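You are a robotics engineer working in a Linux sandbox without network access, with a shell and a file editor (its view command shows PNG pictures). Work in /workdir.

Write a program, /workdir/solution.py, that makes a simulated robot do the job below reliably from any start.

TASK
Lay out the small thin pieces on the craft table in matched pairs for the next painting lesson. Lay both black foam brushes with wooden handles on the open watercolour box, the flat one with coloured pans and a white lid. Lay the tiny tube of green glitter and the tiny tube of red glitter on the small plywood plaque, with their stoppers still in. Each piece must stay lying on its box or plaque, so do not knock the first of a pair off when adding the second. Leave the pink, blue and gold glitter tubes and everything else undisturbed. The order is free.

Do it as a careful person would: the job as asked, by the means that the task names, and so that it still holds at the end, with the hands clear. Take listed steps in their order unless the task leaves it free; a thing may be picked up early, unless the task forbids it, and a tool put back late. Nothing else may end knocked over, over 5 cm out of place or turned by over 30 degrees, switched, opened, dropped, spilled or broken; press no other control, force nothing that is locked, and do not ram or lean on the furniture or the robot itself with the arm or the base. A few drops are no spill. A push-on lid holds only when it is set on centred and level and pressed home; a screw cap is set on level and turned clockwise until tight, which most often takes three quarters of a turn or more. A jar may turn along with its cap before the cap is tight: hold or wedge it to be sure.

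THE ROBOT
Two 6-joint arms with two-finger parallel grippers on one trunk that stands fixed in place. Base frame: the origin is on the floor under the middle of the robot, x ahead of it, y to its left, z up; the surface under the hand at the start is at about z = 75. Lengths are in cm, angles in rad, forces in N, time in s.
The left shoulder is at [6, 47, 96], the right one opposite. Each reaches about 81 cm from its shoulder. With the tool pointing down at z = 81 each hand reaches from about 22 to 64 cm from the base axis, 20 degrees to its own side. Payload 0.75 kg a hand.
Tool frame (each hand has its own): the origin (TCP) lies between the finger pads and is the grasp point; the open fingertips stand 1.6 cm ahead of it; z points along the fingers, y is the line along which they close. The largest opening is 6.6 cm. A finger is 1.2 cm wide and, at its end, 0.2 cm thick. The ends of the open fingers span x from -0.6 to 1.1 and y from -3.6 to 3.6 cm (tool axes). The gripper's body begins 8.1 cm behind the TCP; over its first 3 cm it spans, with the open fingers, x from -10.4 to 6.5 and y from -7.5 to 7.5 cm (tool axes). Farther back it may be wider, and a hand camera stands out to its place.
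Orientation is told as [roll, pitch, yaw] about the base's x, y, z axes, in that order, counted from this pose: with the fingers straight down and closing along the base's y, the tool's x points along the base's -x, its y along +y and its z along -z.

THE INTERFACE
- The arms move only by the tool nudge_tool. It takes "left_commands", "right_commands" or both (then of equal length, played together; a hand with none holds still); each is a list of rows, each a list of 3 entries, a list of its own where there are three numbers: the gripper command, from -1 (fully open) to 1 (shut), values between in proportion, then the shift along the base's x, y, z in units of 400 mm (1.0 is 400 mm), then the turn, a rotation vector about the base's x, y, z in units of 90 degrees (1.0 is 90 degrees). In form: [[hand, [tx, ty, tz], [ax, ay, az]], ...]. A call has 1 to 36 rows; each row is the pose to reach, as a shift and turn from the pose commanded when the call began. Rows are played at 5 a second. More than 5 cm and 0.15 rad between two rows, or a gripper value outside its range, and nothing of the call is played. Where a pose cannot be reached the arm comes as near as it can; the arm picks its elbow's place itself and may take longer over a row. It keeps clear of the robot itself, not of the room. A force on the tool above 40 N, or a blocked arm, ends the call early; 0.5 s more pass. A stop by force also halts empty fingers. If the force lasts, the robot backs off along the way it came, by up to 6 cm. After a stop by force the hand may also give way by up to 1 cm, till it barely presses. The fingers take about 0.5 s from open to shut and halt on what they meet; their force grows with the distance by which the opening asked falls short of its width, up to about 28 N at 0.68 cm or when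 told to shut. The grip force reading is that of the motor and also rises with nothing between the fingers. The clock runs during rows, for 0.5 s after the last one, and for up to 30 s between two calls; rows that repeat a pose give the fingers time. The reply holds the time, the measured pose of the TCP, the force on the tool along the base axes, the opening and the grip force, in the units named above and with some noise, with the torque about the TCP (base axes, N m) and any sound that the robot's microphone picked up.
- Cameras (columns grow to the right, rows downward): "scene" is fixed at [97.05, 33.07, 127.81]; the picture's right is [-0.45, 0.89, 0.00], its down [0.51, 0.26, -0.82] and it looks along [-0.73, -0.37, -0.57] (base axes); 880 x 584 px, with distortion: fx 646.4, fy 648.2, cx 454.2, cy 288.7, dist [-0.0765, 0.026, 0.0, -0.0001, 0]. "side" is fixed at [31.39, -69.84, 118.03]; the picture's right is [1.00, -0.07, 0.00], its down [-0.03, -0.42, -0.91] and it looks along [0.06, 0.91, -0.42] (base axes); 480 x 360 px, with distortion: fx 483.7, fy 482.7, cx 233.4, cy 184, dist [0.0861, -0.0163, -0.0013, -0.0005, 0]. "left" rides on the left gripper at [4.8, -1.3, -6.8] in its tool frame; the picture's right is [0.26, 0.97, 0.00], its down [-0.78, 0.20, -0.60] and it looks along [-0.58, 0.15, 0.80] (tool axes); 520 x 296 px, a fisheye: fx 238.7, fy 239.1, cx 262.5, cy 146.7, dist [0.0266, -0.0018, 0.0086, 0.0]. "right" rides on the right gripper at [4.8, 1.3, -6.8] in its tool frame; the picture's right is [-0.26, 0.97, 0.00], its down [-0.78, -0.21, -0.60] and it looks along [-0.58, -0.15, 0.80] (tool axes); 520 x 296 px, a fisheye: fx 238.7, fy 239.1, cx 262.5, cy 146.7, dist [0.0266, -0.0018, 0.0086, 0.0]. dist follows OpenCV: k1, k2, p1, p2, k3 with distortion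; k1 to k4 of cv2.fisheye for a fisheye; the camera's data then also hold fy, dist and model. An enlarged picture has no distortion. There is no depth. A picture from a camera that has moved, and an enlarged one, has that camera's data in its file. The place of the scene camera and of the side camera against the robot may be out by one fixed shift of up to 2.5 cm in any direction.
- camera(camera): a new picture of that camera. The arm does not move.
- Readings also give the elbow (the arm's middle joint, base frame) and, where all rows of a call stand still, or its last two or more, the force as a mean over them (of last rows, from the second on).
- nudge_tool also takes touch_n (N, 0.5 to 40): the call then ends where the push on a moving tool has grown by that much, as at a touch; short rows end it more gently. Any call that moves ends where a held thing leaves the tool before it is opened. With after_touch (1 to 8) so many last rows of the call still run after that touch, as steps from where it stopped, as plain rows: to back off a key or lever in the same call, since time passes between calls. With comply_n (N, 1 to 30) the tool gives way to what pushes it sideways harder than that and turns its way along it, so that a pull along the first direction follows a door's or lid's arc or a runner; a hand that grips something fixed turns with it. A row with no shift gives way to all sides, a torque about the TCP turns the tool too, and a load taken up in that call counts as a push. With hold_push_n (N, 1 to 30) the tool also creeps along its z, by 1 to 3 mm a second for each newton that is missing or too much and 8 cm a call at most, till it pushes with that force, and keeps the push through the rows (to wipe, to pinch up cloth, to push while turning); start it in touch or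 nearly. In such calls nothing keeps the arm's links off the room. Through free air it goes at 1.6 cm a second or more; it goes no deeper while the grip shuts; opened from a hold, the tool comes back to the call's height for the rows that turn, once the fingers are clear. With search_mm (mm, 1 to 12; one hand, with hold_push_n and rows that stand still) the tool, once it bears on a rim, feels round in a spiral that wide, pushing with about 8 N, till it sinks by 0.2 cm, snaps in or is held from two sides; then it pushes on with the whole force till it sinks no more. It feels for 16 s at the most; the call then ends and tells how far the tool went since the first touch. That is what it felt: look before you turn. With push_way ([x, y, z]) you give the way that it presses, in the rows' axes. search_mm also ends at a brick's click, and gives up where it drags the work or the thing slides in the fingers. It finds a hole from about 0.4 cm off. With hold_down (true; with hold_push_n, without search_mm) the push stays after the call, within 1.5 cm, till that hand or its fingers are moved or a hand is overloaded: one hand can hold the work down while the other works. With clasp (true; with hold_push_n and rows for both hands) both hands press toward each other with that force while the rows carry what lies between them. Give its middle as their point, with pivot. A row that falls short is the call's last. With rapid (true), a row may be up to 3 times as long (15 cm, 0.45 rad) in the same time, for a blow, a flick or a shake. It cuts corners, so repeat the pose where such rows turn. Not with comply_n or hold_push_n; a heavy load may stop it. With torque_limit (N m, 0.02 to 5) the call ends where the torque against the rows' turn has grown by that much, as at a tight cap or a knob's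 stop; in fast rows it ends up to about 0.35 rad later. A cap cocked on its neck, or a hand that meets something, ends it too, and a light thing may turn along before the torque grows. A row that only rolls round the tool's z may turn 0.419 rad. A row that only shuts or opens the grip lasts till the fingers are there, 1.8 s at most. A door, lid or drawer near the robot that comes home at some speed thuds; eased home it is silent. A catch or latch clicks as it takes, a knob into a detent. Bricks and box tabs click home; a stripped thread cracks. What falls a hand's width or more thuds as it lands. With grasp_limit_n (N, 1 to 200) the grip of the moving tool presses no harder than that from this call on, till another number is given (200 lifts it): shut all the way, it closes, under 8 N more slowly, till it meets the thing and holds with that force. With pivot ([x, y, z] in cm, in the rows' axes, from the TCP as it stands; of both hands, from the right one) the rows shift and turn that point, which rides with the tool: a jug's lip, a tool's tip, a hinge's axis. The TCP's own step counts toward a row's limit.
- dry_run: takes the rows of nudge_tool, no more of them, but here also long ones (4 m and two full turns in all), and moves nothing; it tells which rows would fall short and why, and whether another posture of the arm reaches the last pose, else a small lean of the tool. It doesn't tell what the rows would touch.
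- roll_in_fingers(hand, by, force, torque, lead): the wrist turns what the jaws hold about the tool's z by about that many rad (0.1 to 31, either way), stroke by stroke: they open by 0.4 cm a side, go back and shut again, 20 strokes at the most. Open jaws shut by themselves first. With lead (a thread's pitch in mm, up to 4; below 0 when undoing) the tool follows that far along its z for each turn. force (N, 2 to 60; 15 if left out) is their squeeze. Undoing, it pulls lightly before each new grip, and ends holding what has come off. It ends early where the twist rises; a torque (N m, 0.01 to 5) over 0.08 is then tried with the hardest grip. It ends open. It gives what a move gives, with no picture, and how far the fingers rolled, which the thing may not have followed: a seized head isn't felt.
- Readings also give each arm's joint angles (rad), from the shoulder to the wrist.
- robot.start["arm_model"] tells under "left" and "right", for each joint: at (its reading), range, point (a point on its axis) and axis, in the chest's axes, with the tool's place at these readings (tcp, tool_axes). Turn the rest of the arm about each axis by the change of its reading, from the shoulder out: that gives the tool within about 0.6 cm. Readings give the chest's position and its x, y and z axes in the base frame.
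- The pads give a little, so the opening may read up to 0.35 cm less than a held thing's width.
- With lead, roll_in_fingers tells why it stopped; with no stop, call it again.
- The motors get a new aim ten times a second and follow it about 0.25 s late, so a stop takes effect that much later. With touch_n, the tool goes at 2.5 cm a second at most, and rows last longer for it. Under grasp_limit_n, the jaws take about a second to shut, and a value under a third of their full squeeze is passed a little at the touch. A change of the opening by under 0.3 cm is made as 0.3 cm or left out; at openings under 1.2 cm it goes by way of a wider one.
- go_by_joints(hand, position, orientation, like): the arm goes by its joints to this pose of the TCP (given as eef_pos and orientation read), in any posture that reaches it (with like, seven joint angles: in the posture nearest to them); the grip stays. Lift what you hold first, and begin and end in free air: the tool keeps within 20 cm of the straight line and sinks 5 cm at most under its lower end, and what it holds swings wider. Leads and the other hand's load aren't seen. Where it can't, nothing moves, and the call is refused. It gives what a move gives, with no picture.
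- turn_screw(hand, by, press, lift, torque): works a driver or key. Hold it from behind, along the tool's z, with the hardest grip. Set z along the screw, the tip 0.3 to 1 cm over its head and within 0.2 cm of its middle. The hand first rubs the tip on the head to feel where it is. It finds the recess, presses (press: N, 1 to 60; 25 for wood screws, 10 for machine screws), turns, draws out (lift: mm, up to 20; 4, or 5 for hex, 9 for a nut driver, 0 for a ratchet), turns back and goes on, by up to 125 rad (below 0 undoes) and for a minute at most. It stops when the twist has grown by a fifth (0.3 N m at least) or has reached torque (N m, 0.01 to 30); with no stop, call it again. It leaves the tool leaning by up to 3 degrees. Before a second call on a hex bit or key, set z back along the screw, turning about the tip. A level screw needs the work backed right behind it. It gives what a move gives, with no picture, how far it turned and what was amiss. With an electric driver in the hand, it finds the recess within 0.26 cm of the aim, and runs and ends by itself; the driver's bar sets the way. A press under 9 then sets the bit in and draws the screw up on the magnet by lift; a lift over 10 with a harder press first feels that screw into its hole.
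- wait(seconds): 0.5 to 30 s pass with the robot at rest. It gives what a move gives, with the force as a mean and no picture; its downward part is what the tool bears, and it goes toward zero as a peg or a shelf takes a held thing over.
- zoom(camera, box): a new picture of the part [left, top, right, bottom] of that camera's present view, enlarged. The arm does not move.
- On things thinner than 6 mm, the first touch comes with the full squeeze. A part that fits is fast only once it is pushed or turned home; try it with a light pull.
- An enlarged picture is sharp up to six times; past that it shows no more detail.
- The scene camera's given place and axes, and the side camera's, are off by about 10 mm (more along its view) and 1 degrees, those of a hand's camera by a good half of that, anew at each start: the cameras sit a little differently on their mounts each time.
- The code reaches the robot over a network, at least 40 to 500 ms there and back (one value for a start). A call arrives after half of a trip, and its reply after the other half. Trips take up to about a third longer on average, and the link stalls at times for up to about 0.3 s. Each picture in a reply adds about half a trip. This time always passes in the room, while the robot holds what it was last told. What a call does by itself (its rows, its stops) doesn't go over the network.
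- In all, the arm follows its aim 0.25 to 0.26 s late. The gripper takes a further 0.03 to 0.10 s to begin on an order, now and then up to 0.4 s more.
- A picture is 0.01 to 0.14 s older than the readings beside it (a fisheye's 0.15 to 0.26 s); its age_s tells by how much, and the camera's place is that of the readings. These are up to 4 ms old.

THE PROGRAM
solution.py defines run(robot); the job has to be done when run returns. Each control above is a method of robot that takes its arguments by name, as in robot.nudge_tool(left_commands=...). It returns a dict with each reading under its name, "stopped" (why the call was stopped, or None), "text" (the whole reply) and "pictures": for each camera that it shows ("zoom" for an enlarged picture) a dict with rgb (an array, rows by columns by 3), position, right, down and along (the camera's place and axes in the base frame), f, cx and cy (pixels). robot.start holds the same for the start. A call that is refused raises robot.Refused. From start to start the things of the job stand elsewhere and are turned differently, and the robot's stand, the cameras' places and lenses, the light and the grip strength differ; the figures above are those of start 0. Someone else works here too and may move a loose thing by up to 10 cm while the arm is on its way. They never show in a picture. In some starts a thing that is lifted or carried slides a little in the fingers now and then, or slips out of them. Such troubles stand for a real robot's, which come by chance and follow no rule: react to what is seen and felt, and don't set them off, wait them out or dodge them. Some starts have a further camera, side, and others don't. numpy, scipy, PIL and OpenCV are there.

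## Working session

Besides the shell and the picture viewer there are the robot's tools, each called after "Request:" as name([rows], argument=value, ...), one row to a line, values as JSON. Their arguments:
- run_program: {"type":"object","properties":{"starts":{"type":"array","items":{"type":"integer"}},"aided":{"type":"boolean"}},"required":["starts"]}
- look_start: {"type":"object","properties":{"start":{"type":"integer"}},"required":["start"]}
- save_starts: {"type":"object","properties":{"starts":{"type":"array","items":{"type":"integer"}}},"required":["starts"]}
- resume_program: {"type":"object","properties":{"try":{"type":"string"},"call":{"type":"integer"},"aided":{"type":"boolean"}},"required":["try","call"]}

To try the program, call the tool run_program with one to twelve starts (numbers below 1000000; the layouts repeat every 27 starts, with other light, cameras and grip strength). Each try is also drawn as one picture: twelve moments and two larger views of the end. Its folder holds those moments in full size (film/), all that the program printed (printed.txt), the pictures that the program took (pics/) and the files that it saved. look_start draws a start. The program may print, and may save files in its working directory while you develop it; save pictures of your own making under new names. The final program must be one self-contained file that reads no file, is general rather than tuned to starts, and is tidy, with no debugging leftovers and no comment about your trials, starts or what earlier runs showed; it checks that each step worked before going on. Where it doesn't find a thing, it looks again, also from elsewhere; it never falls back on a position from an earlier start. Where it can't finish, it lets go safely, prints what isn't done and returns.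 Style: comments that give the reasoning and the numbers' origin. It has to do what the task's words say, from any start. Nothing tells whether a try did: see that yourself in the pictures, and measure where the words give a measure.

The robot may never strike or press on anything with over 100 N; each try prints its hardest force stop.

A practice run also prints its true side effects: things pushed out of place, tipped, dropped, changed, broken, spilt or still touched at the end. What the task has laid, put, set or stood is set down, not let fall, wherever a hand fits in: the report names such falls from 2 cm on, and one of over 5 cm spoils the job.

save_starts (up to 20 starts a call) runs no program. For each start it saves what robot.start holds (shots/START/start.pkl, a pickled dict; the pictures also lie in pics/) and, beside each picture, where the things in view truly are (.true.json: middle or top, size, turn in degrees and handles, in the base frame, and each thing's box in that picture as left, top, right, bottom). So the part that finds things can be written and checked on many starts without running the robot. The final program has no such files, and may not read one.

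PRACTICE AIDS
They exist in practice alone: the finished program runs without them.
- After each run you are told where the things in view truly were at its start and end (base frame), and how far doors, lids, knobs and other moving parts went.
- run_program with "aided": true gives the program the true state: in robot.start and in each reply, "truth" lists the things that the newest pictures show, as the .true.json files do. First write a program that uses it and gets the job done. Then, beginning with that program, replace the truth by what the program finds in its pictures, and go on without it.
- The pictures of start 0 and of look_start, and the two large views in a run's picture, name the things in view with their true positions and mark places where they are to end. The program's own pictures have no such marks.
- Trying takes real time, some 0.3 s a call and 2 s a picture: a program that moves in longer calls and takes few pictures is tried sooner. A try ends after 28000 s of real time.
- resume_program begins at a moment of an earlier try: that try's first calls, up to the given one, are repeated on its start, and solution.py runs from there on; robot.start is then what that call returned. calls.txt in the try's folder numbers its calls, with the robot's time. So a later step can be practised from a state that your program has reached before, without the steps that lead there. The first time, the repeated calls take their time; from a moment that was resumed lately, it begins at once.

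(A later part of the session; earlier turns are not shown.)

```bash
cd /workdir; ls; ls dev runs; cat dev/base.py
```

```text
dev
pics
runs
shots
solution.py
start0
view
dev:
__pycache__
base.py
fing.pkl
geo.py
kin.py
lag.py
montage.py
phys.py
t1.py
t2.py
t3.py
t4.py
truth.py

runs:
003_start0
004_start0
004_start27
004_start54
005_start0
006_start0
import cv2
import numpy as np
from scipy.optimize import least_squares
from scipy.spatial.transform import Rotation as Rot

TABLE = 75.0                     # the cloth's height; all measured heights refer to this plane
DOWN = np.diag([-1.0, 1.0, -1.0])  # the tool's axes with the fingers straight down
FULL_OPENING = 6.6
# The "tip" is the point midway between the two fingers' end edges, here in tool axes.
TIP = np.array([0.45, 0.0, 1.6])


def grid(*axes):
    """All combinations of the given values, one to a row."""
    return np.stack(np.meshgrid(*axes, indexing='ij'), -1).reshape(-1, len(axes)).astype(float)


def wrap(angle):
    return (angle + np.pi) % (2 * np.pi) - np.pi


def heading(yaw):
    return np.array([np.cos(yaw), np.sin(yaw)])


# ---------------------------------------------------------------------------------------------
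# Pictures
# ---------------------------------------------------------------------------------------------

class View:
    """An enlarged (hence undistorted) picture, with its camera's pose.

    The pose as read is wrong by `error`: a shift, and a rotation vector about `pivot`. For a hand
    camera the pivot is the tip, so that the same six numbers also correct the hand's pose.
    """

    def __init__(self, picture):
        self.rgb = picture['rgb']
        self.f = picture['f']
        self.centre = np.array([picture['cx'], picture['cy']])
        axes = np.array([picture['right'], picture['down'], picture['along']]).T
        self.read_axes = Rot.from_matrix(axes).as_matrix()
        self.read_place = np.array(picture['position'], float)
        self.pivot = self.read_place
        self.hidden = np.zeros(self.rgb.shape[:2], np.uint8)
        self.correct(np.zeros(6))

    def pose_with(self, error):
        turn = Rot.from_rotvec(error[3:]).as_matrix()
        return self.pivot + error[:3] + turn @ (self.read_place - self.pivot), turn @ self.read_axes

    def correct(self, error):
        self.error = error
        self.place, self.axes = self.pose_with(error)

    def project(self, points):
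        local = (points - self.place) @ self.axes
        return self.f * local[..., :2] / np.maximum(local[..., 2:], 1e-2) + self.centre

    def on_cloth(self, rays, error=None):
        """Where rays, given in the camera's axes, meet the cloth."""
        place, axes = self.pose_with(self.error if error is None else error)
        ways = rays @ axes.T
        return place[:2] + ways[:, :2] * (TABLE - place[2]) / ways[:, 2:]


def sample(image, pixels, outside=0.0):
    """Bilinear values of an image at an array of pixel positions."""
    flat = pixels.reshape(-1, 2).astype(np.float32)
    rows = np.resize(flat, (len(flat) // 1024 + 1, 1024, 2))  # remap limits each side's length
    values = cv2.remap(image, rows, None, cv2.INTER_LINEAR, borderValue=(outside,) * 4)
    values = values.reshape(rows.shape[0] * 1024, *image.shape[2:])[:len(flat)]
    return values.reshape(pixels.shape[:-1] + image.shape[2:])


class Cloth:
    """Uses the tablecloth's leaf print, as seen in this run, to tell where a camera truly is.

    The readings are off by several degrees and millimetres, which is more than the pieces are
    thick. Pictures of one plane must agree where they overlap, and that fixes their poses.
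    """
    AREA = np.array([[15.0, -48.0], [80.0, 48.0]])  # the table in front of the robot
    NOISE = 0.06                                    # of a matched spot on the cloth, cm

    def __init__(self):
        self.keys = []

    def find_spots(self, view):
        """SIFT features of the view, taken from its picture of the cloth as seen from above."""
        height = view.place[2] - TABLE
        step = np.clip(height / 280, 0.05, 0.08)
        low = np.maximum(self.AREA[0], view.place[:2] - 2.6 * height)
        high = np.minimum(self.AREA[1], view.place[:2] + 2.6 * height)
        xs, ys = np.arange(low[0], high[0], step), np.arange(low[1], high[1], step)
        points = grid(xs, ys, [TABLE]).reshape(len(xs), len(ys), 3)
        pixels = view.project(points)
        rgb = sample(view.rgb, pixels).astype(np.float32)
        grey = rgb.mean(2)
        # Leave out grazing sight, and whatever is too dark or too colourful to be cloth.
        usable = np.linalg.norm(points - view.place, axis=2) < 2.8 * height
        usable &= (grey > 0.3 * np.percentile(view.rgb, 80)) & (np.ptp(rgb, axis=2) < 0.55 * grey)
        usable &= sample(view.hidden, pixels, 1) == 0
        usable = cv2.erode(usable.astype(np.uint8), np.ones((7, 7), np.uint8))
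        # Dividing by the local mean takes out the exposure and the soft shadows.
        weight, log = usable.astype(np.float32), np.log(grey + 10)
        size = (int(3 / step),) * 2
        mean = cv2.blur(log * weight, size) / (cv2.blur(weight, size) + 1e-6)
        flat = np.clip(128 + 300 * (log - mean) * weight, 0, 255).astype(np.uint8)
        sift = cv2.SIFT_create(2500, contrastThreshold=0.02, enable_precise_upscale=True)
        # All these top views are turned alike, so the features need no direction of their own.
        spots = {key.pt: cv2.KeyPoint(*key.pt, key.size, 0, key.response, key.octave)
                 for key in sift.detect(flat, usable)}
        spots, view.marks = sift.compute(flat, list(spots.values()))
        places = np.array([[low[0] + s.pt[1] * step, low[1] + s.pt[0] * step, TABLE] for s in spots])
        view.rays = (places.reshape(-1, 3) - view.place) @ view.axes

    @staticmethod
    def match(a, b, radius):
        """Pairs of rays of two views that look at the same spots, at most `radius` apart now."""
        none = np.zeros((0, 3)), np.zeros((0, 3))
        if min(len(a.rays), len(b.rays)) < 8:
            return none
        at_a, at_b = a.on_cloth(a.rays), b.on_cloth(b.rays)
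        near = np.hypot(at_a[:, :1] - at_b[:, 0], at_a[:, 1:] - at_b[:, 1]) < radius
        found = cv2.BFMatcher().knnMatch(a.marks, b.marks, 2, mask=near.astype(np.uint8))
        pairs = [(m[0].queryIdx, m[0].trainIdx) for m in found
                 if len(m) == 2 and m[0].distance < min(0.8 * m[1].distance, 280)]
        if len(pairs) < 8:
            return none
        i, j = np.array(pairs).T
        _, agree = cv2.estimateAffine2D(at_a[i], at_b[j], ransacReprojThreshold=0.1 + 0.1 * radius)
        keep = np.flatnonzero(agree)
        if len(keep) < 8:
            return none
        keep = keep[::len(keep) // 120 + 1]
        return a.rays[i[keep]], b.rays[j[keep]]

    def adjust(self, fixed_view, hand_views):
        """Finds the errors of the first views jointly. hand_views: one list for each arm."""
        views = [fixed_view] + [view for own in hand_views for view in own]
        groups = [[views.index(view) for view in own] for own in hand_views]
        for view in views:
            self.find_spots(view)

        def misfit(x):
            errors = x.reshape(-1, 6)
            # Stated sizes of the errors (cm, rad). An arm's error changes little with its pose.
            parts = [errors[0] / np.repeat([2.0, 0.02], 3)]
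            for group in groups:
                mean = errors[group].mean(0)
                parts += [mean / np.repeat([0.5, 0.06], 3),
                          ((errors[group] - mean) / np.repeat([0.2, 0.012], 3)).ravel()]
            # Misfits are taken relative to the cameras' heights, or shrinking all would pay.
            size = [(v.pose_with(e)[0][2] - TABLE) / (v.read_place[2] - TABLE)
                    for v, e in zip(views, errors)]
            for (i, j), (rays_i, rays_j) in pairs.items():
                gaps = views[i].on_cloth(rays_i, errors[i]) - views[j].on_cloth(rays_j, errors[j])
                parts.append(gaps.ravel() / (self.NOISE * (size[i] + size[j])))
            return np.concatenate(parts)

        x = np.zeros(6 * len(views))
        for radius, spread in ((7.0, 8.0), (1.5, 1.0)):
            pairs = {(i, j): self.match(views[i], views[j], radius)
                     for i in range(len(views)) for j in range(i)}
            x = least_squares(misfit, x, loss='cauchy' if radius < 2 else 'soft_l1', f_scale=spread,
                              x_scale=np.tile(np.repeat([1, 0.05], 3), len(views)), max_nfev=25).x
            for view, error in zip(views, x.reshape(-1, 6)):
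                view.correct(error)
        support = [sum(len(rays[0]) for pair, rays in pairs.items() if i in pair)
                   for i in range(len(views))]
        self.keys = [view for view, count in zip(views, support) if count >= 30]
        self.dbg = support

    def register(self, view):
        """Corrects a further view's pose; tells whether the cloth fixed it well."""
        self.find_spots(view)
        guess = view.error
        keys = self.keys[:7] + sorted(self.keys[7:],
                                      key=lambda key: np.linalg.norm(key.place - view.place))[:3]
        rays, places = [], []
        for key in keys:
            own, known = self.match(view, key, 2.0)
            rays.append(own)
            places.append(key.on_cloth(known))
        rays, places = np.vstack(rays), np.vstack(places)
        self.dbg = len(rays), 0, 0
        if len(rays) < 15:
            return False

        def misfit(error):
            gaps = (view.on_cloth(rays, error) - places).ravel() / self.NOISE
            return np.concatenate([gaps, (error - guess) / np.repeat([0.5, 0.015], 3)])

        fit = least_squares(misfit, guess, loss='soft_l1', x_scale=np.repeat([1, 0.05], 3))
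        fit = least_squares(misfit, fit.x, loss='cauchy', x_scale=np.repeat([1, 0.05], 3))
        agreeing = (np.hypot(*fit.fun[:-6].reshape(-1, 2).T) < 2).sum()
        doubt = np.sqrt(np.diag(np.linalg.pinv(fit.jac.T @ fit.jac))[:3].sum())
        self.dbg = len(rays), agreeing, doubt
        if agreeing < 15 or doubt > 0.1:
            return False
        view.correct(fit.x)
        if agreeing >= 40 and all(np.linalg.norm(k.place - view.place) > 4 for k in self.keys):
            self.keys.append(view)
        return True


# ---------------------------------------------------------------------------------------------
# Arms
# ---------------------------------------------------------------------------------------------

def hand_axes(poses):
    """Tool axes of hand poses (tip x, y, z, yaw, roll, pitch).

    A held piece lies along the yaw. It stays level under any roll while the pitch is kept.
    """
    return Rot.from_euler('ZXY', np.asarray(poses)[..., 3:]).as_matrix() @ DOWN


class Arm:
    """One arm: its kinematics, its camera, and moves that make up for its joints' friction."""
    # Half of each joint's dead band in rad, measured by moving to and fro in small steps. The
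    # shoulder's is worth a centimetre of height.
    DEAD_BAND = np.array([0.0025, 0.022, 0.0085, 0.004, 0.004, 0.0037])

    def __init__(self, robot, side):
        self.robot, self.side = robot, side
        self.sign = 1 if side == 'left' else -1
        model = robot.start['arm_model'][side]
        points = np.array(model['point']) + robot.start['chest position']
        tcp = np.array(model['tcp']) + robot.start['chest position']
        self.shoulder = points[1]
        self.links = np.linalg.norm(np.diff([points[1], points[3], points[5], tcp], axis=0), axis=1)
        self.error = np.zeros(6)   # true pose against read pose, as in View
        self.lead = np.zeros(6)    # by how much each joint's aim has to lead it, friction aside
        self.way = np.zeros(6)     # the way in which each joint last turned
        self.grip = -1.0
        self.note(robot.start)
        self.aim = self.tcp, self.axes
        view = View(robot.start['pictures'][side])
        self.camera_axes = self.axes.T @ view.read_axes
        self.told_camera = self.axes.T @ (view.read_place - self.tcp) - TIP
        self.camera = self.told_camera

    def note(self, reply):
        self.tcp = np.array(reply[self.side + '_eef_pos'], float)
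        self.axes = Rot.from_euler('xyz', reply[self.side + '_orientation']).as_matrix() @ DOWN
        self.width = reply[self.side + '_width']
        self.force = reply[self.side + '_contact_force']

    def joints(self, tcp, axes):
        """Waist, upper arm from the vertical, elbow and the three wrist angles for tool poses."""
        upper, fore, hand = self.links
        wrist = tcp - hand * axes[..., 2] - self.shoulder
        span = np.minimum(np.linalg.norm(wrist, axis=-1), upper + fore - 1e-3)
        waist = np.arctan2(wrist[..., 1], wrist[..., 0])
        lift = (np.arctan2(np.hypot(wrist[..., 0], wrist[..., 1]), wrist[..., 2])
                - np.arccos((upper ** 2 + span ** 2 - fore ** 2) / (2 * upper * span)))
        elbow = np.arccos((span ** 2 - upper ** 2 - fore ** 2) / (2 * upper * fore))
        forearm = Rot.from_euler('ZY', np.stack([waist, lift + elbow], -1))
        turns = (forearm.inv() * Rot.from_matrix(axes)).as_euler('ZYZ')
        return np.concatenate([np.stack([waist, lift, elbow], -1), turns], -1)

    def tool_at(self, q):
        """The tool pose for joint angles as `joints` gives them."""
        upper = Rot.from_euler('ZY', q[:2])
        fore = Rot.from_euler('ZY', [q[0], q[1] + q[2]])
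        hand = fore * Rot.from_euler('ZYZ', q[3:])
        reach = sum(turn.apply([0, 0, link]) for turn, link in zip((upper, fore, hand), self.links))
        return self.shoulder + reach, hand.as_matrix()

    def joints_for(self, poses):
        """The joint readings at which the hand truly has these poses."""
        poses = np.asarray(poses, float)
        axes = Rot.from_rotvec(-self.error[3:]).as_matrix() @ hand_axes(poses)
        return self.joints(poses[..., :3] - self.error[:3] - axes @ TIP, axes)

    @property
    def pose(self):
        """The hand's true pose, as well as it is known."""
        axes = Rot.from_rotvec(self.error[3:]).as_matrix() @ self.axes
        tip = self.tcp + self.axes @ TIP + self.error[:3]
        return np.concatenate([tip, Rot.from_matrix(axes @ DOWN).as_euler('ZXY')])

    def line(self, start, goal, step):
        """Poses along a straight move, turning the way that keeps the wrist off its end stop."""
        ends = self.joints_for([start, goal])
        turn = wrap(goal[3] - start[3])
        wrist_turn = (ends[1, 0] - ends[0, 0]) - (ends[1, 5] - ends[0, 5])
        turn += 2 * np.pi * np.round((wrist_turn - turn) / (2 * np.pi))
        change = np.array(goal, float) - start
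        change[3] = turn
        count = int(max(np.linalg.norm(change[:3]) / step, np.linalg.norm(change[3:]) / 0.09)) + 1
        return start + np.linspace(0, 1, count + 1)[1:, None] * change

    def rows(self, aims):
        tcp, axes = self.aim
        return [[self.grip, ((p - tcp) / 40).tolist(),
                 (Rot.from_matrix(r @ axes.T).as_rotvec() / (np.pi / 2)).tolist()] for p, r in aims]

    def send(self, aims, **options):
        """Plays the aims; tells whether the robot went through with them."""
        reply = self.robot.nudge_tool(**{self.side + '_commands': self.rows(aims)}, **options)
        self.note(reply)
        self.aim = aims[-1]
        self.stopped = reply['stopped']
        if reply['stopped']:
            # After a stop the robot aims at where it stands.
            self.aim, self.way = (self.tcp, self.axes), np.zeros(6)
        return not reply['stopped']

    def follow(self, poses):
        """Moves through the poses. Each joint's aim is put ahead of it by its dead band."""
        last = self.joints(self.tcp, self.axes)
        aims = []
        for q in self.joints_for(poses):
            turning = abs(q - last) > 0.0015
            self.way = np.where(turning, np.sign(q - last), self.way)
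            last = np.where(turning, q, last)
            aims.append(self.tool_at(q + self.lead + self.way * self.DEAD_BAND))
        aims.append(aims[-1])  # time to come to rest
        for first in range(0, len(aims), 30):
            if not self.send(aims[first:first + 30]):
                return False
        missing = q - self.joints(self.tcp, self.axes)
        self.lead = np.clip(self.lead + 0.7 * missing, -0.035, 0.035)
        return True

    def go(self, *goals, step=2.0):
        """Moves in straight lines through the goals, slowing down before the last."""
        poses = [self.pose]
        for goal in goals:
            poses.extend(self.line(poses[-1], goal, step))
        poses[-1:-1] = [poses[-1] + share * (poses[-2] - poses[-1]) for share in (0.4, 0.12)]
        return self.follow(poses[1:])

    def open_to(self, width, rows=2, **options):
        self.grip = float(np.clip(1 - 2 * width / FULL_OPENING, -1, 1))
        return self.send([self.aim] * rows, **options)

    def picture(self):
        """The hand camera's view, from under the camera to well beyond the fingers."""
        height, width = self.robot.start['pictures'][self.side]['rgb'].shape[:2]
        box = [round(0.115 * width), 0, round(0.885 * width), height // 2]
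        view = View(self.robot.zoom(camera=self.side, box=box)['pictures']['zoom'])
        self.mount(view)
        return view

    def mount(self, view):
        """Puts a view's camera where it sits on this hand, and masks the fingers in it."""
        axes = view.read_axes @ self.camera_axes.T
        if not hasattr(view, 'tip'):
            view.tip = view.read_place - axes @ self.told_camera
        view.pivot = view.tip
        view.read_place = view.tip + axes @ self.camera
        view.correct(self.error)
        view.hidden[:] = 0
        for side in (-1, 1):
            # A finger flares by 0.3 cm per cm to both sides and by 0.45 outward, from its pictures.
            corners = np.array([[x * (0.6 + 0.3 * up), side * (self.width / 2 - 0.1 + y * (0.35 + 0.48 * up)), 0.05 - up]
                                for x, y, up in grid([-1, 1], [0, 1], [0, 6.0])])
            outline = cv2.convexHull(self.in_picture(view, corners, self.camera).astype(np.int32))
            cv2.fillConvexPoly(view.hidden, outline, 1)

    def in_picture(self, view, points, camera):
        local = (points - camera) @ self.camera_axes
        return view.f * local[..., :2] / np.maximum(local[..., 2:], 0.3) + view.centre

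    def find_mount(self, views):
        """Finds the camera's place on the hand from the open fingertips' outline in its views."""
        # Only the fingers are dark in all of the views.
        grey = np.max([v.rgb.mean(2) / np.percentile(v.rgb, 75) for v in views], 0)
        grey = np.clip(grey, 0.15, 0.7).astype(np.float32)
        points, ways, cores = [], [], []
        for side in (-1, 1):
            y = side * FULL_OPENING / 2
            edges = [([0.5, y, 0], [-1.0, 0, 0]),                          # the end edge
                     ([0.5, y + 0.2 * side, 0], [0.55, 1.15 * side, -2.5]),  # and both flanks
                     ([-0.5, y, 0], [-0.75, 0.2 * side, -2.5])]
            for corner, way in np.array(edges):
                for share in np.linspace(0.12, 0.88, 8):
                    points.append(corner + share * way)
                    ways.append(way)
                    cores.append([0, y + 0.2 * side, -1.1])
        points, ways, cores = np.array(points), np.array(ways), np.array(cores)
        for reach, count, blur in ((2.4, 17, 5), (0.4, 7, 2.5), (0.15, 7, 1.5), (0.06, 7, 1.5)):
            cameras = (self.camera + grid(*[np.linspace(-reach, reach, count)] * 3))[:, None]
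            at = self.in_picture(views[0], points, cameras)
            out = (self.in_picture(views[0], points + 0.01 * ways, cameras) - at)[..., ::-1] * [1, -1]
            out *= np.sum(out * (at - self.in_picture(views[0], cores, cameras)), -1, keepdims=True)
            out *= blur / np.linalg.norm(out, axis=-1, keepdims=True)
            contrast = np.mean([sample(grey, at + k * out) - sample(grey, at - k * out)
                                for k in (0.4, 1.0)], axis=(0, 2))
            self.camera = cameras[contrast.argmax(), 0]
        for view in views:
            self.mount(view)
        return contrast.max()
```

```bash
cd /workdir; cat dev/phys.py; grep -n STOP runs/006_start0/printed.txt; wc runs/006_start0/printed.txt
```

```text
import pickle
np.set_printoptions(precision=2,suppress=True,linewidth=200)
class Spy:
    def __init__(s,r): s.r=r; s.start=r.start; s.Refused=r.Refused; s.truth=r.start.get('truth'); s.n=0
    def __getattr__(s,name):
        def f(**kw):
            rep=getattr(s.r,name)(**kw); s.n+=1
            if rep.get('truth') and rep.get('pictures'): s.truth=rep['truth']
            if rep.get('stopped'): print('STOP',s.n,rep['stopped'])
            return rep
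        return f
def run(robot):
    robot=Spy(robot); T0=robot.start['truth']; SAVE=[]
    arms={s:Arm(robot,s) for s in('left','right')}; cloth=Cloth()
    park=lambda a:[34,a.sign*32,TABLE+17,0,0,0]
    for a in arms.values(): a.go(park(a),step=2.5)
    sc=View(robot.zoom(camera='scene',box=[60,150,820,584])['pictures']['zoom'])
    HV=[]
    for a in arms.values():
        vs=[a.picture()]
        for p in ([31,a.sign*8,TABLE+17,0,0,0],[47,a.sign*12,TABLE+17,0,0,0]): a.go(p,step=2.5); vs.append(a.picture())
        a.go(park(a),step=2.5)
        print(a.side,a.find_mount(vs),a.camera-a.told_camera); HV.append(vs)
    cloth.adjust(sc,HV); print(cloth.dbg,sc.error)
    for a,vs in zip(arms.values(),HV):
        for v in vs: print(v.error[:3],np.degrees(v.error[3:])); SAVE.append(('survey',v,robot.truth))
        a.error=np.mean([v.error for v in vs],0)
    SAVE.append(('scene',sc,T0))
    def look(a,tag):
        v=a.picture(); ok=cloth.register(v); a.error=v.error; SAVE.append((tag,v,robot.truth))
        print('  look',tag,ok,cloth.dbg,v.error[:3],np.degrees(v.error[3:]))
    def go(a,*g,**kw):
        a.go(*g,**kw); e=a.pose-g[-1]; e[3]=wrap(e[3]); print('  go err',e[:3],np.degrees(e[3:]),a.force,'lead',a.lead*100)
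    def show(name,near):
        for t in robot.truth:
            if t['name']==name and np.linalg.norm(np.array(t['centre'][:2])-near[:2])<6: print('   truth',t['centre'],t['yaw'],t['tilt'],t['foot_top_z'])
    def transfer(a,name,c,yaw,pitch,dst,dyaw,roll,top,w):
        print('transfer',name,c,dst)
        hz=0.13+0.5*abs(np.sin(pitch))
        P=np.array([*c[:2],TABLE+hz,yaw,0,pitch]); up=lambda p,h:p+[0,0,h,0,0,0]
        a.grip=1-2*w/6.6
        go(a,up(P,9)); look(a,'h9'); go(a,up(P,4)); look(a,'h4'); go(a,up(P,1.6),step=.8); look(a,'h1.6'); go(a,P,step=.4); look(a,'h0'); print('  tip',a.pose[2]-TABLE)
        a.open_to(0,grasp_limit_n=12); print('  width',a.width); look(a,'held'); show(name,P); z=a.pose[2]-TABLE
        Q=np.array([*dst,TABLE+top+z-0.05+0.9*abs(np.sin(roll)),dyaw,roll,pitch]); H=Q.copy(); H[2]=TABLE+3.8
        go(a,up(P,3.6),step=1); look(a,'lifted'); show(name,P); go(a,H); look(a,'over'); show(name,Q); print('  width',a.width)
        go(a,up(Q,1.0),step=.5); look(a,'p1'); go(a,Q,step=.3); look(a,'p0'); show(name,Q); print('  tip',a.pose[2]-TABLE-top)
        a.open_to(a.width+1.0,rows=3); look(a,'open'); show(name,Q)
        go(a,up(Q,1.0),step=.5); go(a,up(Q,7)); look(a,'after'); show(name,Q)
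    get=lambda n:sorted([t for t in T0 if t['name']==n],key=lambda t:t['centre'][1])
    q=get('plywood plaque')[0]; qy=np.radians(q['yaw']); a=arms['right']
    for t,off in zip(get('glitter tube'),(-1.6,1.6)):
        transfer(a,'glitter tube',t['centre'],wrap(2*np.radians(t['yaw']+90))/2,0,np.array(q['centre'][:2])+heading(qy)*(off-.5),wrap(2*(qy+np.pi/2))/2,0,.6,3.0)
    a.go(park(a))
    b=get('paint box')[0]; by=np.radians(b['yaw']); a=arms['left']
    for t,off,roll in zip(get('foam brush'),(-1.45,-4.85),(-0.2,0)):
        transfer(a,'foam brush',t['centre'],wrap(2*np.radians(t['yaw']))/2,-0.3,np.array(b['centre'][:2])+heading(by+np.pi/2)*off,wrap(2*by)/2,roll,1.6,2.8)
    # touch test
    P=np.array([42,22,TABLE+3,0,0,0]); a.go(a.pose+[0,0,0,0,0,0],P+[0,0,4,0,0,0]); a.open_to(0.6); go(a,P); look(a,'t')
    for z in (1.0,.4,.2,.1,0,-.1,-.2,-.3): P[2]=TABLE+z; go(a,P,step=.3); look(a,'t'); print('touch',z,a.pose[2]-TABLE,a.tcp[2],a.force)
    a.go(P+[0,0,8,0,0,0],park(a))
    pickle.dump([(t,v.__dict__,tr) for t,v,tr in SAVE],open('views.pkl','wb'))
30:STOP 31 stopped in row 5 (right hand): the force on the tool passed its limit at 40 N (the readings are from after the stop); the commanded pose is now the measured one
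33:STOP 33 stopped in row 8 (right hand): the force on the tool passed its limit at 40 N (the readings are from after the stop); the commanded pose is now the measured one
  173  2119 14306 runs/006_start0/printed.txt
```

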